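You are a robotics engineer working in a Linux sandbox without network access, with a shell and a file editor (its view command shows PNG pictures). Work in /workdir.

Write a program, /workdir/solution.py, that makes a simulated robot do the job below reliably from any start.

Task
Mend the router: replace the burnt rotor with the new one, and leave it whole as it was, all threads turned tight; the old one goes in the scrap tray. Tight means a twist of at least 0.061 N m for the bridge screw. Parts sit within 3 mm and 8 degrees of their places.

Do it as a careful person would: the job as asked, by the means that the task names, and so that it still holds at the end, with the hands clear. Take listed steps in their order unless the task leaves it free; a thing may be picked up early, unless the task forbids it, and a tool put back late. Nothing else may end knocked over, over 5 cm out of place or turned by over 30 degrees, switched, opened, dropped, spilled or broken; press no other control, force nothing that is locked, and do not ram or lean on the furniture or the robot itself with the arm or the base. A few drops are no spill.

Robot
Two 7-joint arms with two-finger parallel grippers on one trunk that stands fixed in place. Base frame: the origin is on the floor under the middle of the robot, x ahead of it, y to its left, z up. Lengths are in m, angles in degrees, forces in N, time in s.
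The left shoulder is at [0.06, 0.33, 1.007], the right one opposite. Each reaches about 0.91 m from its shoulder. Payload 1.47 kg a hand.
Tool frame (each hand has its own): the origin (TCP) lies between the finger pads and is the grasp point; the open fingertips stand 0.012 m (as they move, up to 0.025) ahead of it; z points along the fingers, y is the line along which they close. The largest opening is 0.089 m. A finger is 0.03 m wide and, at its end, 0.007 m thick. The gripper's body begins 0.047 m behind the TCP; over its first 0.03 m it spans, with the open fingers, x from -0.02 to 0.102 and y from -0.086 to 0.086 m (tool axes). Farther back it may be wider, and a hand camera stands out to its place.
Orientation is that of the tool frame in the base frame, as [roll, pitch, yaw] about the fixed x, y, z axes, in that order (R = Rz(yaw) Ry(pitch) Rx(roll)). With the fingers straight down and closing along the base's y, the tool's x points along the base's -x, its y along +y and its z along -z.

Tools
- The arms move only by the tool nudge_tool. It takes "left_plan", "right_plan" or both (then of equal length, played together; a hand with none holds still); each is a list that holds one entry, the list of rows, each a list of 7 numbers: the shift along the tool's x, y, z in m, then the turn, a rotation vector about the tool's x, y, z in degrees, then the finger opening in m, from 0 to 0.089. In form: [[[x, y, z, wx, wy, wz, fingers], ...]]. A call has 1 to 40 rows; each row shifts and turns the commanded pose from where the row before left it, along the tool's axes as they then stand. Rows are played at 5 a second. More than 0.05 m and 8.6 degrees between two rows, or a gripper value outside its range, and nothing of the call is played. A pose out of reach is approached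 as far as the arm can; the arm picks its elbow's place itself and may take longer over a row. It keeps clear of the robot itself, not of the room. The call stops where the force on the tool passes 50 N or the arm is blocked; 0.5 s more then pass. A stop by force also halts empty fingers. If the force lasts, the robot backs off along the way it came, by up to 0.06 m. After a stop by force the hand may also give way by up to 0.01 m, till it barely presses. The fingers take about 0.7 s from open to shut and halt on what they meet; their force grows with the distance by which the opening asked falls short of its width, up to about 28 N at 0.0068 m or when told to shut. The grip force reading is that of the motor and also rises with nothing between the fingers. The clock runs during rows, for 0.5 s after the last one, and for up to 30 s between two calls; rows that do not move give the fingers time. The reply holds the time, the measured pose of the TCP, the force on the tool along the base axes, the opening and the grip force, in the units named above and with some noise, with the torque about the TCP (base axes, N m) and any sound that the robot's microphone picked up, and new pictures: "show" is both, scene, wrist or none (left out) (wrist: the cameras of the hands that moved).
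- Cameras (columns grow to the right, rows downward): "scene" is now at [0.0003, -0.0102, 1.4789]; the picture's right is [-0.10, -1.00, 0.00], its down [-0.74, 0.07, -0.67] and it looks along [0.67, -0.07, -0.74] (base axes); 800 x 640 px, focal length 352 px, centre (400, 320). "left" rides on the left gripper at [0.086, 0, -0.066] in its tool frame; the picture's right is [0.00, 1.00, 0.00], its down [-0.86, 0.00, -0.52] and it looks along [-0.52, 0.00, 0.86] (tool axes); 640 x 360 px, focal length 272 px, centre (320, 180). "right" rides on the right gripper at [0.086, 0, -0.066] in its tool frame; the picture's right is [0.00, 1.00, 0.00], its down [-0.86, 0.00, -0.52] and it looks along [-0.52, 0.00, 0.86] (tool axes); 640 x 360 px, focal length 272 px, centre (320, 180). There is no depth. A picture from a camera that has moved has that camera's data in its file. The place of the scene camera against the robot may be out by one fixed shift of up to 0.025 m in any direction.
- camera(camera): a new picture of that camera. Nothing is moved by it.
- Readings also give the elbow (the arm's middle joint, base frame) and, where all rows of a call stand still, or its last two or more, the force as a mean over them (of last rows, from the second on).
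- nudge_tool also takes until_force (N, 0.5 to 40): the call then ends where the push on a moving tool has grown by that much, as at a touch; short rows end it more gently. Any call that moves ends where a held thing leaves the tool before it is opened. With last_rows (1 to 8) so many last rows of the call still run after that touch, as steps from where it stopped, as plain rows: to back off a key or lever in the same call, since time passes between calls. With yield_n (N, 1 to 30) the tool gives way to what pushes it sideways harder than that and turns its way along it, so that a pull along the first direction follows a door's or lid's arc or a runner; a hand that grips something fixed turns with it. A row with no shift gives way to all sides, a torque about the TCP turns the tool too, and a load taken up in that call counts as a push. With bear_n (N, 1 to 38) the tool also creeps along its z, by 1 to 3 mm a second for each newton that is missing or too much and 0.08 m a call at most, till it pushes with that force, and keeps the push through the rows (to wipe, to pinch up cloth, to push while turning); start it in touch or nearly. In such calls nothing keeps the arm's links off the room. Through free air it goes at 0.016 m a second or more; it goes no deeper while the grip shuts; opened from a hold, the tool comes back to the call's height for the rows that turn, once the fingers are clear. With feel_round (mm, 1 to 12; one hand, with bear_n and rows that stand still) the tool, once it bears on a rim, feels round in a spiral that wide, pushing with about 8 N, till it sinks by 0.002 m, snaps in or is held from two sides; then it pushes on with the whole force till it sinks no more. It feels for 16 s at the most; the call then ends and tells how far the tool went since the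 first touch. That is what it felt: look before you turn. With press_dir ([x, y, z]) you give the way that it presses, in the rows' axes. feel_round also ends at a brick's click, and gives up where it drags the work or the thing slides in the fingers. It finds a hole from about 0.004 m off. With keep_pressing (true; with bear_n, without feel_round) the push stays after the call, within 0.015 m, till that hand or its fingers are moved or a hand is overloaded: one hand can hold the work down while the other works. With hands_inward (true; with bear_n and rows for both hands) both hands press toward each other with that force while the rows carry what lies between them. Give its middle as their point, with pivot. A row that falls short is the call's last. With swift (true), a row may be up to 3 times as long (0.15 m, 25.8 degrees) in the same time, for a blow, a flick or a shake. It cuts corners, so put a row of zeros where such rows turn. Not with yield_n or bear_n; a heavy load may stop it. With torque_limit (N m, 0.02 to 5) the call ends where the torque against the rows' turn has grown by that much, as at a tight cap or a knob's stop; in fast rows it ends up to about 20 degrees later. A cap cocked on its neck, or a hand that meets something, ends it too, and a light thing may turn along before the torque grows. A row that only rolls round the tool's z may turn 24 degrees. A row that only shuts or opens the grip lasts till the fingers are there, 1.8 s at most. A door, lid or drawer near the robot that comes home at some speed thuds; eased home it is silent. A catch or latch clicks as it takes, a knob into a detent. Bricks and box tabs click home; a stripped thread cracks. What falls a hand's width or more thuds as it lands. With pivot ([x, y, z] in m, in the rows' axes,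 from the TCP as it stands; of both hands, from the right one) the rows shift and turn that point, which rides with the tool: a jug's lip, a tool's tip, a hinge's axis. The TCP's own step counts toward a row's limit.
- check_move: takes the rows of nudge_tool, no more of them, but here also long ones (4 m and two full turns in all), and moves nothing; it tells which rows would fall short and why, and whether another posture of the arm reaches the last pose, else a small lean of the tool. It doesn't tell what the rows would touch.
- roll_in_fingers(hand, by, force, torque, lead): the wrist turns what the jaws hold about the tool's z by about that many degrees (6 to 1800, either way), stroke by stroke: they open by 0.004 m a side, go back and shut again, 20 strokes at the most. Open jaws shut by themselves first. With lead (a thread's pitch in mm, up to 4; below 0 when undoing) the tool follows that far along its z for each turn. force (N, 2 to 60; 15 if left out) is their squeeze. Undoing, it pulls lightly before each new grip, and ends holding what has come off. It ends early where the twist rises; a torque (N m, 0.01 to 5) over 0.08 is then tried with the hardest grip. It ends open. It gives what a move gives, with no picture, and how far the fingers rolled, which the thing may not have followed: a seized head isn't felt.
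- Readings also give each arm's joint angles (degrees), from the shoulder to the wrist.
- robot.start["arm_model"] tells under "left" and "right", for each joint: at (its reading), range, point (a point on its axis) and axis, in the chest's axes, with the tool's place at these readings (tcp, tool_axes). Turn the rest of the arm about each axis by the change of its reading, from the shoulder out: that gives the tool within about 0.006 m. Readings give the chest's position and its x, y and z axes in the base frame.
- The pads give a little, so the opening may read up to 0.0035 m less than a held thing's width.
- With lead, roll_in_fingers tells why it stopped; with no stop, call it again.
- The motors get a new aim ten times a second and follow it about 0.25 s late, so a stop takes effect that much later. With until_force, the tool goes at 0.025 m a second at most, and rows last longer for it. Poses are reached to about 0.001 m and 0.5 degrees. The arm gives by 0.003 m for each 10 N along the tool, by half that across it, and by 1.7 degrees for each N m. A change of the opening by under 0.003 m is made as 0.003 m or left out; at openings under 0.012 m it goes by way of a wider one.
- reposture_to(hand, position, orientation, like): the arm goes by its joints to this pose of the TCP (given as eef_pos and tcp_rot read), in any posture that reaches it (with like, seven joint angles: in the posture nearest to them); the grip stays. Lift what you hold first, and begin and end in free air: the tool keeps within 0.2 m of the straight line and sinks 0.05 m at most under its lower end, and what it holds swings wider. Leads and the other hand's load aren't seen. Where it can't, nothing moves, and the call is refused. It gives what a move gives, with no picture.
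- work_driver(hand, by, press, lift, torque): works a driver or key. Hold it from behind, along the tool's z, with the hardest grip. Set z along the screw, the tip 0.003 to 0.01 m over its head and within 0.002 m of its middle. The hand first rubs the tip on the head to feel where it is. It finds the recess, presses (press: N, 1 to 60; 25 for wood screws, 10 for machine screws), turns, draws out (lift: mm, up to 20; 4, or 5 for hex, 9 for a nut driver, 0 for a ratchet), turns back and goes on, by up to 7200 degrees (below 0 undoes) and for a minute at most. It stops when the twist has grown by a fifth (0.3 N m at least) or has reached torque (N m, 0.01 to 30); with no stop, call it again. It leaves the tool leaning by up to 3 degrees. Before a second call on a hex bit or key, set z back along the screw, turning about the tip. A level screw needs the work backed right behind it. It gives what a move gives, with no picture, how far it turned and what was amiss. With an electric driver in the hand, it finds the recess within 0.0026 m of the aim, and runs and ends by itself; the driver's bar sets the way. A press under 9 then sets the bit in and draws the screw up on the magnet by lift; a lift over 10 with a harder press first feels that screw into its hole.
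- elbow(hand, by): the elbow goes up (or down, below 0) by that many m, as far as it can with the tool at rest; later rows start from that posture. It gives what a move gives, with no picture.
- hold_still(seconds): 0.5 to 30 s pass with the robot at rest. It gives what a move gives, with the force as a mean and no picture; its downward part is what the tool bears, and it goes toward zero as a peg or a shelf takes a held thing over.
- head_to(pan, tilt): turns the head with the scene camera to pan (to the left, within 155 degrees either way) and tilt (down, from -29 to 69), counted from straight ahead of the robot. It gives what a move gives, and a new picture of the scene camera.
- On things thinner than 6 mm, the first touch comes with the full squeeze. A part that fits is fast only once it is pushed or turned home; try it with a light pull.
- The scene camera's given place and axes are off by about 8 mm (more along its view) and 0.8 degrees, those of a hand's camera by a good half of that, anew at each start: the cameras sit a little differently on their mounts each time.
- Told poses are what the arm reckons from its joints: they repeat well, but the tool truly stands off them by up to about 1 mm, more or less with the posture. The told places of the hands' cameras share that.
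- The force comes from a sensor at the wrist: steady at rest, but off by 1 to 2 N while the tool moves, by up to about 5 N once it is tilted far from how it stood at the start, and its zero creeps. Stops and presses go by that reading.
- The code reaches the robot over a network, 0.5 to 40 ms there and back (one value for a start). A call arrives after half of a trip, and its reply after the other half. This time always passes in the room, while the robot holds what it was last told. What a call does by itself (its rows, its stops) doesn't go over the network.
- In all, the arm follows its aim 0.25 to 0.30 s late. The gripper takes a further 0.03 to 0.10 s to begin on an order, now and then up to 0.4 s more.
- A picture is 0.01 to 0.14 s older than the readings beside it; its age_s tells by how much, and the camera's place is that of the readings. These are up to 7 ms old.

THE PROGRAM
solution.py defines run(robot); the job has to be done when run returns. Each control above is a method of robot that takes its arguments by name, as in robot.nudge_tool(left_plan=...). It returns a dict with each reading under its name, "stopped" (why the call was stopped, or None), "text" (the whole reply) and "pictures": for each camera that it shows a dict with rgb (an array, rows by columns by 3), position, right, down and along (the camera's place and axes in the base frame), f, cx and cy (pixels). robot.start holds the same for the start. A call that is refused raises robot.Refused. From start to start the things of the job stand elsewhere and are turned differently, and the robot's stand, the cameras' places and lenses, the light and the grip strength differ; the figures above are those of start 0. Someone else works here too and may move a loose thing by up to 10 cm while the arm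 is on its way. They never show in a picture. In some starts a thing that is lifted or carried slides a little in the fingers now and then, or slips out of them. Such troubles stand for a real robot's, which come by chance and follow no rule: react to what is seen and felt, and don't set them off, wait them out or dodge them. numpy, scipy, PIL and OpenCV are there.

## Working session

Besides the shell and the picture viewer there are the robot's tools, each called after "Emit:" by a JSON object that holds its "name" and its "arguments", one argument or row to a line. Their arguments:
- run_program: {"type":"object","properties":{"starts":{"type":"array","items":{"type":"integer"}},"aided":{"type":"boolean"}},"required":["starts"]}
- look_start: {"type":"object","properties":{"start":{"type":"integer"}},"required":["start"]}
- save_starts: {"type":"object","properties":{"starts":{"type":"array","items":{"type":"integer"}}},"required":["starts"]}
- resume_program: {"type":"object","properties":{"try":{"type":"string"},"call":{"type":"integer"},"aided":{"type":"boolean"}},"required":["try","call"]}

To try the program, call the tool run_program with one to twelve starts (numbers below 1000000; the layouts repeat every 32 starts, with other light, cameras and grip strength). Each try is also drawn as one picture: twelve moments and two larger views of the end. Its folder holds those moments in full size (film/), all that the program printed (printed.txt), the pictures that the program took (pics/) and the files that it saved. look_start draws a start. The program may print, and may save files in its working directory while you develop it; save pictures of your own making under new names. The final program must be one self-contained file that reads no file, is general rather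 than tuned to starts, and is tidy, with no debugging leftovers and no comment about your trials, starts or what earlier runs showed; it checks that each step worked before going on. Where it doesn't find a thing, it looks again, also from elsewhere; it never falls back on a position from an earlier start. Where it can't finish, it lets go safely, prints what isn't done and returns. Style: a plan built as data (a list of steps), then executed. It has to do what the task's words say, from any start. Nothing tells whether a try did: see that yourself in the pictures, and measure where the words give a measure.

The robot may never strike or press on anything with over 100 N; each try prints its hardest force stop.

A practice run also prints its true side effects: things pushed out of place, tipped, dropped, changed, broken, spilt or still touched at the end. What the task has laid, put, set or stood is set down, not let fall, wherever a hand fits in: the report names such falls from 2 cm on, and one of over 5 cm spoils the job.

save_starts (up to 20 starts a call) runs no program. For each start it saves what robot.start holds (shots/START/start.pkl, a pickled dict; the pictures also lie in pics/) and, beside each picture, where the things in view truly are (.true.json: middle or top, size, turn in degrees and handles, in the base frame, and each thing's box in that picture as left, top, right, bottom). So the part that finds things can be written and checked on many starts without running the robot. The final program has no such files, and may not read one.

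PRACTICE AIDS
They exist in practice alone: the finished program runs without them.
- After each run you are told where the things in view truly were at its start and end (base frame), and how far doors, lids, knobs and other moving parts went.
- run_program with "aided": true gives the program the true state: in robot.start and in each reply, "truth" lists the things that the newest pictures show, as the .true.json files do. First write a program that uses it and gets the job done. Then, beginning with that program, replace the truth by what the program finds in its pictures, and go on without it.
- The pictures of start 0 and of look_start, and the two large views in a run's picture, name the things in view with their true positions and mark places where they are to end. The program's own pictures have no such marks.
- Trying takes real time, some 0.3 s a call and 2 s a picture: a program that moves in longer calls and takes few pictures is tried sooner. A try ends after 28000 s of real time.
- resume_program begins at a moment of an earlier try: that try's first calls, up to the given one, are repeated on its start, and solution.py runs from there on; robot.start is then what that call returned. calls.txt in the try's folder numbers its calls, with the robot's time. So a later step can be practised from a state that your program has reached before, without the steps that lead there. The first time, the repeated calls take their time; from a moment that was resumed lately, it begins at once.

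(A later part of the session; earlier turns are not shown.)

```bash
cd /workdir && cat src/b_vision.py
```

```text
# ---------------------------------------------------------------- seeing

def hidden(shape, points, eye, skin=0.2):
    """Which points the shape hides from the eye, all in the shape's frame."""
    rays = eye - points + 1e-9
    out = np.zeros(len(points), bool)
    for corner, x, y, half_x, half_y, bottom, top in shape:
        if top > bottom:
            starts = points - (x, y, (bottom + top) / 2)
            half = np.array([half_x, half_y, (top - bottom) / 2]) - skin
            near, far = np.sort([(-half - starts) / rays, (half - starts) / rays], axis=0)
            near, far = np.maximum(near.max(1), 0), far.min(1)
            hit = near < far
            probes = starts[hit, :2] + np.linspace(near[hit], far[hit], 12)[..., None] * rays[hit, :2]
            beyond = np.maximum(np.abs(probes) - (half_x - corner, half_y - corner), 0)
            out[hit] |= np.linalg.norm(beyond, axis=2).min(0) < corner - skin
    return out


def outline(shape, eye, gap=1.5):
    """Points and tangents of the shape's edges that the eye sees, in the shape's frame."""
    angles = (np.arange(65) + 0.5) * np.pi / 32
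    normals = np.c_[np.cos(angles), np.sin(angles)]
    lines = []
    for corner, x, y, half_x, half_y, bottom, top in shape:
        rim = (x, y) + np.sign(normals) * (half_x - corner, half_y - corner) + corner * normals
        front = ((eye[:2] - rim) * normals).sum(1) > 0
        sides = ((rim[1:] + rim[:-1]) / 2)[front[1:] != front[:-1]]
        run = np.r_[0, np.linalg.norm(np.diff(rim, axis=0), axis=1).cumsum()]
        marks = np.linspace(0, run[-1], max(16, int(run[-1] / gap)))
        rim = np.c_[np.interp(marks, run, rim[:, 0]), np.interp(marks, run, rim[:, 1])]
        lines += [np.c_[rim, np.full(len(rim), z)] for z in {bottom, top}]
        lines += [np.linspace((*side, bottom), (*side, top), int((top - bottom) / gap) + 1) for side in sides]
    points = np.vstack([(line[1:] + line[:-1]) / 2 for line in lines])
    tangents = np.vstack([line[1:] - line[:-1] for line in lines])
    seen = ~hidden(shape, points, eye)
    return points[seen], tangents[seen]


def sample(image, pixels):
    """The image's channels at the pixels; NaN outside it."""
    spots = pixels.reshape(-1, 2)[:, ::-1].T
    channels = [map_coordinates(image[..., c], spots, order=1, cval=np.nan) for c in range(image.shape[2])]
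    return np.stack(channels, -1).reshape(*pixels.shape[:-1], image.shape[2])


class Picture:
    """A hand camera's picture. The mount is the camera's true frame in its told one, shared by its pictures."""

    def __init__(self, shot, mount, screens):
        self.rgb, self.mount, self.screens = shot['rgb'], mount, screens
        self.told = frame(shot['position'])
        self.told[:3, :3] = Rotation.from_matrix(np.array([shot['right'], shot['down'], shot['along']]).T).as_matrix()
        self.focal, self.middle = shot['f'], np.array([shot['cx'], shot['cy']]) - 0.5
        rgb = self.rgb.astype(np.float32)
        self.smooth = cv2.GaussianBlur(np.sqrt(rgb + 4), (0, 0), 0.7)
        dx, dy = (cv2.Sobel(cv2.GaussianBlur(self.smooth, (0, 0), 0.8), -1, *order) / 8 for order in ((1, 0), (0, 1)))
        xx, yy, xy = (dx * dx).sum(2), (dy * dy).sum(2), (dx * dy).sum(2)
        self.grain = np.dstack([xx - yy, 2 * xy]) / (xx + yy + 0.06)[..., None]
        red, green, blue = cv2.split(np.log(cv2.GaussianBlur(rgb, (0, 0), 0.8) + 6))
        tint = np.dstack([red - green, blue - green, green])
        bench = (tint[..., 0] < -0.1) & (np.abs(tint[..., 1] + 0.15) < 0.25)
        self.tint = tint - (np.median(tint[bench], 0) if bench.any() else (-0.2, -0.15, 5))

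    @property
    def eye(self):
        return origin(self.told @ self.mount)

    def project(self, points, mount=None):
        local = apply(inverse(self.told @ (self.mount if mount is None else mount)), points)
        return local[:, :2] / np.maximum(local[:, 2:], MM) * self.focal + self.middle

    def shows(self, points):
        """Which points lie in the picture and behind nothing that is known."""
        pixels = self.project(points)
        shown = ((pixels > 3) & (pixels < np.array(self.rgb.shape[1::-1]) - 4)).all(1)
        for shape, place in self.screens:
            local = inverse(place)
            shown[shown] = ~hidden(shape, apply(local, points[shown]) / MM, apply(local, self.eye) / MM)
        return shown

    def likeness(self, colour, points):
        """How well the points' pixels have the colour, from 0 to 1; NaN where they are not shown."""
        middle, spread = COLOURS[colour]
        off = (((sample(self.tint, self.project(points)) - middle) / spread) ** 2).sum(1)
        return np.where(self.shows(points), np.exp(-off ** 2 / 8), np.nan)

    def contour(self, shape, place):
        """The shape's visible edge points (m, in its frame), with their pixels and normals."""
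        points, tangents = outline(shape, apply(inverse(place), self.eye) / MM)
        shown = self.shows(apply(place, points * MM))
        points, tangents = points[shown] * MM, tangents[shown] * MM
        pixels = self.project(apply(place, points))
        along = self.project(apply(place, points + 0.1 * tangents)) - pixels
        return points, pixels, along[:, ::-1] * (1, -1) / (np.linalg.norm(along, axis=1, keepdims=True) + 1e-9)

    def best_shift(self, pixels, normals, reach):
        """The shift of a contour that lays it best on the picture's edges, and the support that it has there."""
        shifts = np.array(list(product(range(-reach, reach + 1), repeat=2)))
        stride = len(pixels) // 400 + 1
        spots = np.round(pixels[::stride]).astype(int) + shifts[:, None]
        spots = np.clip(spots, 0, np.array(self.rgb.shape[1::-1]) - 1)
        nx, ny = normals[::stride].T
        support = np.einsum('spc,pc->s', self.grain[spots[..., 1], spots[..., 0]], np.c_[nx * nx - ny * ny, 2 * nx * ny])
        return shifts[support.argmax()], support.max() * stride

    def nearest_edges(self, pixels, normals, reach):
        """For each contour pixel the edge next to it along its normal, and a weight for that edge's strength."""
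        steps = np.arange(-reach - 1, reach + 1.1, 0.5)
        profile = sample(self.smooth, pixels[:, None] + steps[:, None] * normals[:, None])
        slope = np.nan_to_num(np.linalg.norm(profile[:, 2:] - profile[:, :-2], axis=2))
        steps, before, top, after = steps[2:-2], slope[:, :-2], slope[:, 1:-1], slope[:, 2:]
        peaks = np.where((top > before) & (top >= after), top, 0)
        best = np.arange(len(peaks)), (np.sqrt(peaks) * np.exp(-(steps / reach) ** 2)).argmax(1)
        offset = steps[best[1]] + 0.25 * (after - before)[best] / np.maximum((2 * top - before - after)[best], 1e-6)
        return pixels + np.clip(offset, -reach, reach)[:, None] * normals, np.clip(peaks[best] / 0.6 - 0.3, 0, 1)


def support(shape, place, pictures, reach=0):
    """The share of the shape's visible contour that lies on edges of the pictures."""
    contours = [(picture, *picture.contour(shape, place)[1:]) for picture in pictures]
    found = sum(picture.best_shift(pixels, normals, reach)[1] for picture, pixels, normals in contours)
    return found / (sum(len(pixels) for _, pixels, _ in contours) + 30)


def fit(shape, place, pictures, slack, reach=8, about=SAME, mount_slack=(0,) * 6):
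    """Lays a shape's contour on the pictures' edges and returns its frame.

    slack is how far it may be off along (mm) and round (degrees) the axes of the frame about, which rides with it.
    With mount_slack the camera's mount is put right, too.
    """
    slack = np.r_[slack, mount_slack]
    mount, first_mount = pictures[0].mount, pictures[0].mount.copy()
    free = np.eye(12)[slack > 0] * slack

    def frames(change):
        x = change @ free
        return moved(place, frame(x[:3] * MM, x[3:6]), about), first_mount @ frame(x[6:9] * MM, x[9:])

    def misses(change):
        laid, mounted = frames(change)
        return np.concatenate([((picture.project(apply(laid, points), mounted) - edges) * normals).sum(1) * weights
                               for picture, points, normals, edges, weights in matches])

    change = np.zeros(len(free))
    for wide, narrow in ((reach, 4), (reach // 2, 3), (0, 3), (0, 2), (0, 2)):
        matches = []
        for picture in pictures:
            points, pixels, normals = picture.contour(shape, frames(change)[0])
            shift = picture.best_shift(pixels, normals, wide)[0]
            matches.append((picture, points, normals, *picture.nearest_edges(pixels + shift, normals, narrow)))
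        miss = misses(change)
        slopes = np.array([(misses(change + 1e-3 * unit) - miss) / 1e-3 for unit in np.eye(len(free))]).T
        step = np.zeros(len(free))
        for scale in (wide + narrow, narrow, *[narrow / 5] * 5):
            weighted = slopes.T * 0.5 / (1 + ((miss + slopes @ step) / scale) ** 2)
            step = -np.linalg.solve(weighted @ slopes + np.eye(len(free)), weighted @ miss + change)
        change = change + step
        mount[:] = frames(change)[1]
    return frames(change)[0]


def best_of(shape, guesses, pictures, reach):
    return max(guesses, key=lambda place: support(shape, place, pictures, reach))


CELL = 0.004


def mark_points(height, spots):
    return np.array([(x, y, height) for x, y in spots]) * MM


def colour_map(colour, pictures, grid):
    """How well the pictures agree on a colour at each point of a grid."""
    seen = np.array([picture.likeness(colour, grid.reshape(-1, 3)) for picture in pictures])
    return (np.nansum(seen, 0) / (np.isfinite(seen).sum(0) + 0.3)).reshape(grid.shape[:2])


def bench_grid(middle, half):
    ticks = np.arange(-half, half, CELL)
    return np.stack(np.meshgrid(ticks, ticks, [0.0], indexing='ij'), -1)[:, :, 0] + middle


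def tinge(thing, place, pictures):
    """How well the pictures show a thing's own colours at a frame, from 0 to 1."""
    seen = np.array([likeness for colour, weight, height, spots in thing.marks if weight >= 1 and colour != 'bench'
                     for picture in pictures for likeness in picture.likeness(colour, apply(place, mark_points(height, spots)))])
    return np.nansum(seen) / (np.isfinite(seen).sum() + 2)


def colour_peaks(thing, pictures, grid, allowed, postures):
    """The frames on a grid at which a thing's marks have their colours best, as (score, frame, posture)."""
    layers, peaks, total = {}, [], sum(max(mark[1], 0) for mark in thing.marks)
    for posture in postures:
        for yaw in np.arange(0, 360 if abs(posture[2, 2]) < 0.999 else thing.period or 1, 7.5):
            stance, score = upright((0, 0, 0), yaw) @ posture, np.zeros(grid.shape[:2])
            for colour, weight, height, spots in thing.marks:
                for i, j, level in np.round(apply(stance, mark_points(height, spots)) / CELL).astype(int):
                    if (colour, level) not in layers:
                        layers[colour, level] = colour_map(colour, pictures, grid + level * CELL * UP)
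                    score += weight / total / len(spots) * np.roll(layers[colour, level], (-i, -j), (0, 1))
            cells = np.argwhere(allowed & (score == maximum_filter(score, 9)) & (score > 0.25))
            peaks += [(score[i, j], frame(grid[i, j]) @ stance, posture) for i, j in cells]
    return sorted(peaks, key=lambda peak: -peak[0])


def find(thing, pictures, middle, half, postures=(SAME,), earlier=()):
    """The frame of a thing that rests within half of middle, by its colours and then its edges; or None.

    With earlier pictures, it is looked for only over the bench, and what they show too is not taken for it.
    """
    grid, found = bench_grid(middle, half + 0.1), []
    allowed = np.abs(grid - middle).max(2) <= half
    if earlier:
        bench = (colour_map('bench', [*pictures, *earlier], grid) > 0.35).astype(np.uint8)
        allowed &= cv2.morphologyEx(bench, cv2.MORPH_CLOSE, np.ones((41, 41))) > 0
    peaks = colour_peaks(thing, pictures, grid, allowed, postures)
    peaks = [peak for peak in peaks if peak[0] > 0.55 * peaks[0][0]]
    for _ in range(5):
        close = [np.linalg.norm(thing.middle(peak[1]) - thing.middle(peaks[0][1])) < 0.025 for peak in peaks]
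        group, peaks = list(compress(peaks, close))[:72], list(compress(peaks, np.logical_not(close)))
        group.sort(key=lambda peak: -peak[0] * support(thing.shape, peak[1], pictures, 8))
        for score, guess, posture in group[:2]:
            place = fit(thing.shape, guess, pictures, (10, 10, 0, 0, 0, 10), about=inverse(posture))
            edges = support(thing.shape, place, pictures, 4)
            shown = any(picture.shows(thing.middle(place)[None]) for picture in pictures)
            if edges > 0.2 * thing.contrast and shown and tinge(thing, place, earlier) < 0.4:
                found.append((score * edges, place))
    return max(found, key=lambda entry: entry[0])[1] if found else None


def evidence(thing, place, pictures, earlier, bench):
    """How well pictures bear out a frame; not at all if few show it, it dips into the bench or the sight is old."""
    underside = apply(place, outline(thing.shape, apply(inverse(place), origin(place) - UP) / MM)[0] * MM)
    views = sum(len(picture.contour(thing.shape, place)[0]) > 40 for picture in pictures)
    colour = tinge(thing, place, pictures)
    if views < 2 or underside[:, 2].min() < bench - 0.006 or tinge(thing, place, earlier) > 0.6 * colour:
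        return 0.0
    return support(thing.shape, place, pictures, 1) * min(colour / 0.4, 1)
```

```bash
cd /workdir && cat src/c_hand.py
```

```text
# ---------------------------------------------------------------- moving

WIDE, SHUT = 0.089, 0.0
FINGER = 0.025       # from the TCP to the tips of shut fingers
READY = pose((0.38, 0.15, 1.08), 0), (50, -22, -15, 119, -6, 83, -143)      # for the left hand, with its arm's joints
REST = pose((0.26, 0.44, 1.1), 90), (0, -40, -25, 135, -18, 87, -135)


def finger_shape(opening):
    return [box(17, 14, -60, 27, 0, i * (opening / MM / 2 + 13)) for i in BOTH]


def hand_balls(opening):
    """Balls (x, y, z, radius; mm, tool frame) that cover the fingers, the gripper, its camera and the wrist."""
    half = opening / MM / 2
    return np.array([(x, i * (half + out), z, 9) for i in BOTH for x in (-7, 7) for z, out in ((17, 2), (0, 4))]
                    + [(0, i * (half + 14), -24, 18) for i in BOTH] + [(0, y, -56, 22) for y in range(-64, 65, 32)]
                    + [(x, 0, -68, 25) for x in (45, 80)] + [(0, 0, z, 55) for z in range(-260, -120, 40)])


def distance(shape, points):
    """How far the points are from a shape, in its frame."""
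    gaps = []
    for corner, x, y, half_x, half_y, bottom, top in shape:
        beyond = np.maximum(np.abs(points[:, :2] - (x, y)) - (half_x - corner, half_y - corner), 0)
        aside = np.maximum(np.linalg.norm(beyond, axis=1) - corner, 0)
        gaps.append(np.hypot(aside, points[:, 2] - np.clip(points[:, 2], bottom, top)))
    return np.min(gaps, 0)


def pads_frame(thing, held):
    """In the tool's frame: midway between the pads, with z along the held thing and y along the closing line."""
    foot, axis = origin(held), held[:3, 2]
    middle = foot + axis * (axis @ (thing.depth * UP - foot))
    return frame(middle * (1, 0, 1), (0, np.degrees(np.arctan2(axis[0], axis[2])), 0))


class Hand:
    """One arm. Rows count from the pose last commanded, so it keeps that pose: as goal and as the frame aim."""

    def __init__(self, robot, side):
        self.robot, self.side, self.reply = robot, side, robot.start
        sign = 1 if side == 'left' else -1
        self.shoulder = np.array([0.06, 0.33 * sign, 1.007])
        self.middle_yaw = 160 * sign
        self.mirror = np.array([1, sign, 1, sign, 1])
        self.mount = self.close_mount = np.eye(4)      # the camera's, for the bench and for the load
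        self.load = self.held = None                   # the carried thing, and its frame in the tool's
        self.width = self.last_lean = 0.0              # the opening on the load, and the lean when it was last seen
        self.opening, self.heard = WIDE, ''
        self.goal = pose(self.position, self.middle_yaw + sign * self.read('joint angles')[6])
        self.resync()

    def read(self, name):
        return np.array(self.reply[f'{self.side}_{name}'], float)

    @property
    def position(self):
        return self.read('eef_pos')

    @property
    def tool(self):
        return frame(self.position, Rotation.from_euler('xyz', self.read('tcp_rot'), True).as_rotvec(True))

    @property
    def carried(self):
        return self.tool @ self.held

    @property
    def resting(self):
        return np.linalg.norm(self.position - (REST[0] * self.mirror)[:3]) < 0.02

    @property
    def gripping(self):
        return abs(self.read('opening') - self.width) < 0.004

    @property
    def hang(self):
        """How far the fingers or the load may reach down under the TCP."""
        return max(0.04, np.linalg.norm(origin(self.held)) if self.load else 0)

    @property
    def upright_lean(self):
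        """The lean at which the load stands upright."""
        across, _, along = self.held[:3, 2]
        return np.degrees(np.arctan2(-across, -along))

    def carry_pose(self, point, yaw):
        """The pose that stands the load upright on a point."""
        return pose_with(origin(self.held), point, nearest(yaw, self.middle_yaw), self.upright_lean)

    def offset(self, place):
        """Where the load's foot is in a frame."""
        return origin(inverse(place) @ self.carried)

    def resync(self):
        self.aim = self.tool
        yaw, fingers = yaw_of(self.aim, self.goal[3]), self.aim[:3, 2]
        self.goal = pose(self.position, yaw, np.degrees(np.arctan2(fingers @ heading(yaw), -fingers[2])))

    def spare_reach(self, goal):
        """How much farther the arm could stretch at this pose."""
        x, y, z = apply(inverse(tool_frame(goal)), self.shoulder)
        return 0.645 - np.hypot(np.hypot(x, y) - 0.076, z + 0.247)

    def ease(self, goals):
        """Zero for poses well within the arm's reach and the wrist's turn and bend, and less the more they strain it."""
        spares = [(self.spare_reach(goal), (172 - abs(goal[3] - self.middle_yaw)) * MM,
                   0.1 * (0.65 - tool_frame(goal)[:3, 2] @ heading(bearing(self.shoulder - goal[:3])))) for goal in goals]
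        return 3 * min(np.min(spares) - 0.01, 0)

    def within_reach(self, goal, spare=0.0):
        """The pose, drawn in toward the shoulder as far as the reach asks for."""
        inward = np.r_[heading(bearing(self.shoulder - goal[:3])), 0, 0]
        poses = (goal + way * inward for way in np.arange(0, 0.4, MM))
        return next((near for near in poses if self.spare_reach(near) >= spare), goal)

    def row(self, goal, opening=None):
        self.goal = goal
        self.opening = self.opening if opening is None else opening
        step = inverse(self.aim) @ tool_frame(goal)
        shift, turn = origin(step).round(4), Rotation.from_matrix(step[:3, :3]).as_rotvec(True).round(2)
        self.aim = self.aim @ frame(shift, turn)
        return [*shift.tolist(), *turn.tolist(), float(self.opening)]

    def rows(self, goal, step):
        """Rows along the straight way to the goal, drawn in where it leaves the reach."""
        way = goal - self.goal
        count = int(np.linalg.norm(way[:3]) / step + np.linalg.norm(way[3:]) / 8.3 - 1e-6) + 1
        spare = min(self.spare_reach(self.goal), self.spare_reach(goal), 0.01) - MM
        return [self.row(self.within_reach(between, spare)) for between in np.linspace(self.goal, goal, count + 1)[1:]]

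    def call(self, control, **arguments):
        """Moves the arm by one of the robot's controls, and tells whether a touch that was asked for ended that."""
        try:
            self.reply = control(**arguments)
            stop = self.reply['stopped']
        except self.robot.Refused as refusal:
            stop = f'refused: {refusal}'
        self.heard += str(self.reply.get('heard') or '')
        if stop and 'as much as was asked' not in stop:
            self.resync()
            raise Trouble(stop)
        if self.load and not self.gripping:
            raise Trouble(f'the {self.load.name} has slipped from the fingers')
        return bool(stop)

    def play(self, rows, **options):
        return any(self.call(self.robot.nudge_tool, **{f'{self.side}_plan': [rows[first:first + 40]]}, **options)
                   for first in range(0, len(rows), 40))

    def reposture(self, goal, joints):
        goal = goal * self.mirror
        angles = Rotation.from_matrix(tool_frame(goal)[:3, :3]).as_euler('xyz', True)
        self.call(self.robot.reposture_to, hand=self.side, position=goal[:3].tolist(), orientation=angles.tolist(),
                  like=list(joints))
        self.goal = goal
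        self.resync()

    def move(self, *goals, step=0.04, still=1):
        for _ in range(2):
            rows = [row for goal in goals for row in self.rows(goal, step)]
            self.play(rows + [self.row(self.goal) for _ in range(still)])
            if np.linalg.norm(apply(self.tool - self.aim, 0.1 * np.eye(4, 3)), axis=1).max() < 0.004:
                return
            self.resync()
            goals = goals[-1:]
        raise OutOfReach(f'the {self.side} hand fell short of its goal')

    def settle(self):
        """At rest in free air, the readings take out what error has crept into the aim."""
        self.aim[:3, 3] += 0.3 * (self.position - origin(self.aim))

    def rise_to(self, goal):
        """The pose straight over the present one that is at least as high as the goal."""
        return self.within_reach(raised(self.goal, max(goal[2] - self.goal[2], 0)))

    def feel(self, rise, force, step=MM):
        """Goes straight up or down till the force has grown by so much, and tells whether it has."""
        touched = self.play(self.rows(raised(self.goal, rise), step), until_force=force)
        if touched:
            self.goal = raised(self.goal, self.position[2] - self.goal[2])
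            self.aim[2, 3] = self.goal[2]
        return touched

    def fingers(self, opening):
        """Opens or shuts the fingers and returns the opening that they reach."""
        self.play([self.row(self.goal, opening) for _ in range(4)])
        return self.read('opening')

    def let_go(self, gap=0.018):
        self.load = None
        self.fingers(min(self.read('opening') + gap, WIDE))

    def look(self, screens=(), mount=None):
        shot = self.robot.camera(camera=self.side)['pictures'][self.side]
        fingers = finger_shape(self.read('opening')), self.tool
        return Picture(shot, self.mount if mount is None else mount, [fingers, *screens])
```

```bash
cd /workdir && sed -n 1,390p src/d_job.py
```

```text
# ---------------------------------------------------------------- the job

BENCH = 0.74
SURVEY = [pose((x, y, 1.08), 9, 15)
          for x, y in ((0.42, 0.22), (0.42, -0.08), (0.3, 0.07), (0.55, 0.1), (0.42, 0.45), (0.3, -0.25))]
PLATE = 0.1203       # from the bench to the top of the bridge's plate
HEAD = 0.0047        # from there to the top of a screw that is home
PITCH = 0.0007
SCREW_GAP = 0.013    # the opening that clears a screw's head
SWING = 48           # how far the driver is turned to either side
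TIGHT = 0.16         # N m
SUNK = 0.00055       # a tip that lies so much under a screw's top is in its socket's mouth
SENSOR = 0.14        # from the TCP back to the wrist's force sensor
TRIES = 8


class Search:
    """Where a hole may lie, given where it was missed."""

    def __init__(self, spread, tolerance):
        ticks = np.arange(-20, 21) * 0.2 * MM
        self.spots = np.stack(np.meshgrid(ticks, ticks, [0.0], indexing='ij'), -1)[:, :, 0]
        self.odds = (1 + ((self.spots[..., :2] / spread) ** 2).sum(2) / 4) ** -3
        self.tolerance = tolerance
        self.aim, self.drift = np.zeros(3), np.zeros(3)      # the drift is how far the hand lands off its aim

    def next(self):
        """Where to aim next."""
        chance = cv2.GaussianBlur(self.odds, (0, 0), self.tolerance / (0.4 * MM))
        self.aim = self.spots.reshape(-1, 3)[chance.argmax()] - self.drift
        return self.aim

    def missed(self, spot):
        away = np.linalg.norm(self.spots[..., :2] - spot[:2], axis=2)
        self.odds *= 1 - 0.8 * np.exp(-(away / self.tolerance) ** 4)
        self.drift += 0.4 * ((spot - self.aim) * LEVEL - self.drift)


class Job:
    """What is known of the bench, and the steps. Each step starts from what is known, so it can be tried anew."""

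    def __init__(self, robot):
        self.left, self.right = Hand(robot, 'left'), Hand(robot, 'right')
        self.places = {}      # the frame of each thing that rests somewhere
        self.former = {}      # the frame in which a thing rested last, when it has gone from there
        self.traces = {}      # the point near which to look for it
        self.seats = {}       # the frame of each part, and of the driver, when it is in its place
        self.fumbles = []     # the ways of taking a thing that have failed since the last grip
        self.screws = {}      # for each side, the point where its screw enters the bridge
        self.overview = []

    # ------------------------------------------------------------ the lie of the land

    @property
    def router(self):
        return self.places[BODY]

    def set_router(self, place, parts):
        self.places[BODY] = place
        self.seats.update({part: place @ frame(part.seat * UP) for part in (OLD_ROTOR, NEW_ROTOR, RING, BRIDGE, CAP)})
        self.places.update({part: self.seats[part] for part in parts})

    def on_bench(self, point):
        return point * LEVEL + origin(self.router) * UP

    def hand_for(self, thing):
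        return self.right if thing is DRIVER else self.left

    def scenery(self, *without):
        loads = {hand.load: hand.carried for hand in (self.left, self.right) if hand.load}
        return [(thing.shape, place) for thing, place in {**self.places, **loads}.items() if thing not in without]

    def room(self, goal, opening, *without):
        """The gap between a hand at this pose and the things around."""
        balls = hand_balls(opening)
        middles = apply(tool_frame(goal), balls[:, :3] * MM)
        return MM * min((distance(shape, apply(inverse(place), middles) / MM) - balls[:, 3]).min()
                        for shape, place in self.scenery(*without))

    def free_spot(self, hand, radius):
        """For a hand's load, the middle of a circle of bare bench that is in easy reach and away from other things."""
        thing, grid = hand.load, bench_grid(origin(self.router), 0.36)
        bare = colour_map('bench', self.overview, grid) > 0.35
        space = cv2.distanceTransform(np.pad(bare, 1).astype(np.uint8), cv2.DIST_L2, 5)[1:-1, 1:-1] * CELL
        hands = {hand, self.hand_for(thing)}
        wish = apply(self.router, (0.1 if hands == {self.left} else -0.05, 0.13, 0))
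        for margin in (0.045, 0.03, 0.015, 0):
            spots = grid[space > radius + margin / 2]
            for shape, place in self.scenery(thing):
                spots = spots[distance(shape, apply(inverse(place), spots + 0.01 * UP) / MM) * MM > radius + margin]
            for spot in spots[np.linalg.norm(spots - wish, axis=1).argsort()][::5]:
                goal = pose(spot + (thing.grip + thing.depth) * UP, yaw_of(self.router))
                in_reach = all(each.spare_reach(raised(goal, 0.2)) > 0.01 for each in hands)
                if in_reach and self.room(goal, WIDE, thing) > margin * 2 / 3:
                    return spot
        raise Trouble(f'there is no free spot for the {thing.name}')

    def travel(self, hand, goal):
        """Takes the hand over everything to a pose high above the goal."""
        self.engage(hand)
        tops = [thing.middle(place)[2] + thing.height / 2 for thing, place in self.places.items()]
        clear = max([BENCH + 0.13, *tops]) + hand.hang
        ends = []
        for end in (hand.goal, goal):
            poses = [raised(end, clear + margin - end[2]) for margin in np.linspace(0.04, 0.012, 8)]
            ends.append(next((high for high in poses if hand.spare_reach(high) > 0), hand.within_reach(poses[-1])))
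        hand.move(*ends[int(hand.goal[2] > ends[0][2]):], still=2)
        hand.settle()

    def gather(self, hand):
        """Takes a hand up and back, and its arm into the posture that its work starts from."""
        ready = READY[0] * hand.mirror
        with suppress(OutOfReach):
            hand.move(hand.rise_to(raised(ready, -0.06)), ready)
        hand.reposture(*READY)

    def withdraw(self, *hands):
        for hand in hands or (self.left, self.right):
            if not hand.resting:
                self.gather(hand)
                hand.reposture(*REST)

    def engage(self, hand):
        """Leaves the bench to one hand."""
        self.withdraw(self.left if hand is self.right else self.right)
        if hand.resting:
            hand.reposture(*READY)

    # ------------------------------------------------------------ finding things

    def look_round(self, point, *without):
        """Pictures of a point of the bench from four sides."""
        hand, pictures = self.left, []
        self.engage(hand)
        for yaw, lean, back in ((10, 25, 0.08), (100, 0, 0), (190, 0, 0), (280, 20, 0.07)):
            view = hand.within_reach(pose(point + (0.175 + hand.hang) * UP - back * heading(yaw), yaw, lean), 0.01)
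            with suppress(OutOfReach):
                hand.move(hand.rise_to(view), view, still=2)
            pictures.append(hand.look(self.scenery(*without)))
        return pictures

    def survey(self):
        """Finds the router from afar and then from close by, which also puts the camera's mount right."""
        hand, pictures = self.left, []
        self.places.clear()
        self.engage(hand)
        for view in SURVEY:
            with suppress(OutOfReach):
                hand.move(view, still=2)
            pictures.append(hand.look())
            place = find(ROUTER, pictures, (0.62, 0.05, BENCH), 0.25) if len(pictures) > 1 else None
            if place is not None:
                break
        else:
            raise Trouble('the router is not to be seen')
        pictures += self.look_round(origin(place))
        place = fit(ROUTER.shape, upright(origin(place), yaw_of(place, 90, 180)), pictures, (10, 10, 5, 0, 0, 5), 20,
                    mount_slack=(4, 4, 4, 0.5, 0.5, 0.5))
        self.set_router(place, (OLD_ROTOR, RING, BRIDGE, CAP))
        for picture in pictures:
            picture.screens.append((ROUTER.shape, place))
        self.overview = pictures
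        for thing in (NEW_ROTOR, TRAY, DRIVER):
            self.traces[thing] = origin(place)
            found = find(thing, pictures, origin(place), 0.36, thing.postures[:1])
            self.places[thing] = self.locate(thing) if found is None else found
        rack = origin(self.places[DRIVER])
        self.places[DRIVER] = self.seats[DRIVER] = upright(rack, bearing(origin(place) - self.right.shoulder) - 180)
        self.places[RACK] = upright(self.on_bench(rack), yaw_of(place))
        for picture in pictures:
            picture.screens += [([cylinder(20, 0, 120)], self.places[thing]) for thing in (NEW_ROTOR, DRIVER)]
            picture.screens += [(TRAY.shape, self.places[TRAY])]

    def recognise(self, thing, point):
        """Looks round a point, and returns the frame that fits a thing best and how sure that is.

        The thing may stand or lie on the bench, be where it was, stick over its seat or have fallen on the housing.
        """
        axis, earlier = origin(self.router), self.overview if thing in self.former else ()
        point = apply(self.router, np.maximum(apply(inverse(self.router), point), (-1, -0.1, 0)) * LEVEL)
        pictures = self.look_round(point, TRAY)
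        guesses = [find(thing, pictures, point, 0.3, [posture], earlier) for posture in thing.postures]
        if thing in self.seats:
            stack = [frame(rise * UP) @ self.seats[thing] for rise in np.arange(0, thing.entry + 0.004, 0.002)]
            guesses += [best_of(thing.shape, stack, pictures, 1), self.former.get(thing)]
        guesses = [(guess, 0.0) for guess in guesses]
        if earlier and np.linalg.norm(point - axis) < 0.07:
            guesses.append((find(thing, pictures, axis, 0.05, thing.perches), 0.06))
        guesses = [(guess, doubt) for guess, doubt in guesses if guess is not None]
        for guess, doubt in list(guesses):
            for slack in (1, 2):
                guess = fit(thing.shape, guess, pictures, slack * np.array([3, 3, 3, 6, 6, thing.period / 60]))
                guesses.append((guess, doubt + 0.03 + 0.01 * slack))
        scores = [evidence(thing, guess, pictures, earlier, axis[2]) - doubt for guess, doubt in guesses]
        return (guesses[np.argmax(scores)][0], max(scores)) if guesses else (SAME, 0)

    def locate(self, thing):
        """Looks for a thing that has gone, from several places; what is seen from afar is looked at from close by."""
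        for shift in [(0, 0), *circle(0.15, 4)]:
            point = self.traces[thing] + (*shift, 0)
            place, score = self.recognise(thing, point)
            if score > 0.2 and np.linalg.norm((thing.middle(place) - point)[:2]) > (0.12 if score > 0.3 else 0.04):
                place, score = self.recognise(thing, thing.middle(place))
            if score > 0.3:
                return thing.turned_like(place, self.former.get(thing, place))
        raise Trouble(f'the {thing.name} is not to be seen')

    def lose(self, thing):
        self.former[thing] = self.places.pop(thing)
        self.traces[thing] = thing.middle(self.former[thing])

    def holder(self, thing):
        return next((hand for hand in (self.left, self.right) if hand.load is thing), None)

    def rests(self, thing):
        """Whether a thing is out of the hands; one that has gone is looked for."""
        if thing not in self.places and not self.holder(thing):
            self.places[thing] = self.locate(thing)
        return thing in self.places

    def off_seat(self, thing):
        """How far a resting thing is to the side of its seat, and over it."""
        x, y, z = origin(inverse(self.seats[thing]) @ self.places[thing])
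        return np.hypot(x, y), z

    def refind(self, thing):
        """Looks whether a thing still stands on the bench where it was, and notes where it is."""
        last, pictures = self.places[thing], [self.left.look(self.scenery(thing))]
        ground = upright(self.on_bench(origin(last)), yaw_of(last))
        place = fit(thing.shape, ground, pictures, (10, 10, 0, 0, 0, thing.period / 18))
        if support(thing.shape, place, pictures, 2) < 0.35:
            place = find(thing, pictures, origin(ground), 0.13)
        if place is None:
            self.lose(thing)
            raise Trouble(f'the {thing.name} has gone')
        way = np.linalg.norm(origin(place - last)[:2])
        if way > 0.003 or thing is NEW_ROTOR:
            self.places[thing] = thing.turned_like(place, last)
        if way > 0.012:
            raise Trouble(f'the {thing.name} has moved')

    # ------------------------------------------------------------ taking things

    def grip_pose(self, thing, place, hand, yaw, lean):
        """The pose that has the pads on a thing, with the fingertips over the bench."""
        point, tilt = thing.grip_point(place), np.radians(lean)
        tips = point[2] - (FINGER - thing.depth) * np.cos(tilt) - 0.015 * abs(np.sin(tilt))
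        goal = pose_with(thing.depth * UP, point, nearest(yaw, hand.middle_yaw), lean)
        return raised(goal, max(origin(self.router)[2] + 0.002 - tips, 0))

    def ways_to_take(self, thing):
        """The hands, yaws and leans with which a thing can be taken where it rests, each with a cost."""
        own, place = self.hand_for(thing), self.places[thing]
        if tilt_of(place) > (40 if thing.period else 15):
            ways = {}
            for hand, side, lean in product((self.left, self.right), BOTH, range(-60, 31, 15)):
                stand = lean + side * tilt_of(place)
                direct = hand is own and STANDING[0] + 5 < stand < STANDING[1] - 5
                cost = 1e-4 * abs(stand) if direct else 0.015 + 2e-4 * abs(abs(stand) - 90)
                ways[hand, bearing(side * place[:3, 2]), lean] = cost
            return ways
        if thing is DRIVER:
            ways = [(own, yaw_of(self.seats[DRIVER]), lean) for lean in range(-20, -65, -5)]
        elif thing not in ROTORS:
            ways = [(own, yaw_of(place), 0), (own, yaw_of(place) + 180, 0)]
        elif self.off_seat(thing)[0] < 0.02:
            ways = [(own, yaw_of(self.router), 0)]
        else:
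            turns = sorted(range(-90, 200, 15), key=abs)
            ways = [(own, yaw_of(self.router) + turn, lean) for lean in (0, 12, 24, 36) for turn in turns]
        return {way: 0.015 * rank / len(ways) for rank, way in enumerate(ways)}

    def best_way(self, thing):
        """The way to take a thing that is easiest on the arm, has the most room and is unlike those that failed."""
        place, ways = self.places[thing], self.ways_to_take(thing)
        stands = [(place, 0), (frame(0.12 * UP) @ place, 0)]      # where it is to be reached, and at what turn
        if thing is DRIVER and not toppled(place):
            stands += [(self.head(side), SWING * i) for side in BOTH for i in BOTH]

        def merit(way):
            hand, yaw, lean = way
            goals = [self.grip_pose(thing, stand, hand, yaw + turn, lean) for stand, turn in stands]
            room = self.room(goals[0], thing.width + 0.02, thing)
            failed = sum(max(1 - (abs(nearest(yaw, old_yaw) - old_yaw) + abs(lean - old_lean)) / 40, 0)
                         for old_hand, old_yaw, old_lean in self.fumbles if old_hand is hand)
            return hand.ease(goals) + min(4 * room, room, 0.025) - ways[way] - 0.02 * failed

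        return max(ways, key=merit)

    def take(self, thing):
        """Gets a thing from wherever it is into its hand, held so that it can be put in, and returns that hand."""
        for _ in range(4):
            hand = self.pick_up(thing) if self.rests(thing) else self.holder(thing)
            if hand is self.hand_for(thing) and thing.leans[0] < hand.upright_lean < thing.leans[1]:
                return hand
            self.put_down(hand)
        raise Trouble(f'there is no good grip on the {thing.name}')

    def pick_up(self, thing):
        hand, *way = self.best_way(thing)
        fallen = toppled(self.places[thing])
        width = 2 * thing.radius if fallen and thing.period else thing.width

        def over(height):
            return raised(self.grip_pose(thing, self.places[thing], hand, *way), height)

        self.fumbles.append((hand, *way))
        hand.opening = min(width + 0.02, WIDE)
        self.travel(hand, over(0))
        hover = 0.03 + thing.height - thing.grip
        if hand is self.left and not fallen and self.off_seat(thing)[0] > 0.06:
            self.refind(thing)
            hand.move(over(hover + 0.003), still=2)
            self.refind(thing)
            way = self.best_way(thing)[1:] if thing.period else way
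        hand.move(over(hover), still=2)
        self.grasp(hand, thing, over(0), width)
        self.fumbles.clear()
        self.lift(hand, max(thing.entry + 0.008, 0.05))
        return hand

    def grasp(self, hand, thing, goal, width):
        """Comes down round a thing and shuts the fingers on it; a picture then tells how it looks in the hand."""
        place = self.places[thing]
        self.lose(thing)
        if hand.feel(goal[2] - hand.goal[2], 3, 3 * MM):
            if hand.position[2] > goal[2] + 0.007:
                raise Trouble(f'the fingers met something on their way round the {thing.name}')
            hand.move(raised(hand.goal, 0.002))
        if abs(hand.fingers(SHUT) - width) > 0.003:
            raise Trouble(f'the fingers did not get the {thing.name}')
        held = inverse(hand.tool) @ place
        pads = pads_frame(thing, held)
        local = inverse(pads) @ held
        hand.load, hand.held = thing, pads @ upright(origin(local) * UP, nearest(0, yaw_of(local), 90))
        hand.width, hand.last_lean, hand.heard, hand.close_mount = hand.read('opening'), goal[4], '', hand.mount.copy()
        if hand is self.left:
            picture = hand.look(self.scenery(thing), hand.close_mount)
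            fit(thing.shape, hand.carried, [picture], (0,) * 6, mount_slack=(2, 2, 2, 0, 0, 0))

    def lift(self, hand, height):
        """Draws the load up; where it catches, eases it down and tries again a little to the side."""
        thing, start = hand.load, hand.goal
        search, axes = Search((1.2 * MM, 0.4 * MM), 0.8 * MM), upright((0, 0, 0), start[3])
        for _ in range(12):
            if not hand.feel(start[2] + height - hand.goal[2], thing.pull, 3 * MM):
                return
            search.missed(search.aim)
            eased = raised(start, max(hand.goal[2] - start[2] - 0.004, 0))
            hand.move(raised(hand.goal, eased[2] - hand.goal[2]), eased + np.r_[apply(axes, search.next()), 0, 0])
        hand.feel(start[2] - hand.goal[2], 4)
        hand.let_go()
        raise Trouble(f'the {thing.name} does not come free')

    def look_in_hand(self, hand):
        """Follows a load that has slid between the pads, or swivelled there toward the plumb line."""
        if hand is self.right:
            return
        thing, place, picture = hand.load, hand.carried, hand.look(self.scenery(hand.load), hand.close_mount)
        pads = inverse(hand.held) @ pads_frame(thing, hand.held)
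        plumbs, hand.last_lean = np.array([hand.last_lean, hand.goal[4]]) - hand.upright_lean, hand.goal[4]
        swivels = np.arange(min(*plumbs, 0) - 8, max(*plumbs, 0) + 9, 4) if thing in ROTORS else (0,)
        guesses = [moved(place, frame(turn=(0, swivel, 0)) @ frame(slide * MM * UP), pads)
                   for slide in range(-21, 7, 3) for swivel in swivels]
        seen = fit(thing.shape, best_of(thing.shape, guesses, [picture], 1), [picture], (0, 0, 2, 0, 2, 0), 2, pads)
        change = inverse(place @ pads) @ seen @ pads
        better = support(thing.shape, seen, [picture]) > support(thing.shape, place, [picture]) + 0.02
        if better and abs(change[0, 2]) > 0.05:
            hand.held = inverse(hand.tool) @ seen
        elif better and abs(change[2, 3]) > 0.0015:
            hand.held = hand.held @ frame(change[2, 3] * UP)

    # ------------------------------------------------------------ putting things

    def release(self, hand, place):
        """Lets go of the load, and makes sure by a picture that it stays there."""
        thing = hand.load
        self.places[thing] = place
        hand.let_go()
        hand.move(raised(hand.goal, 0.05), step=0.02, still=2)
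        if support(thing.shape, place, [hand.look(self.scenery(thing))], 4 if hand is self.left else 12) < 0.25:
            self.lose(thing)
            raise Trouble(f'the {thing.name} did not stay where it was put')

    def carrying_yaw(self, hand, point):
        """The hand's yaw, along the router's, that stands the load on a point within reach and as it stood at first."""
        def merit(yaw):
            goal = hand.carry_pose(point + (hand.load.entry + 0.03) * UP, yaw)
            as_before = (tool_frame(goal) @ hand.held)[:3, 1] @ seat[:3, 1]
            return hand.ease([goal]) + 1e-3 * as_before
```

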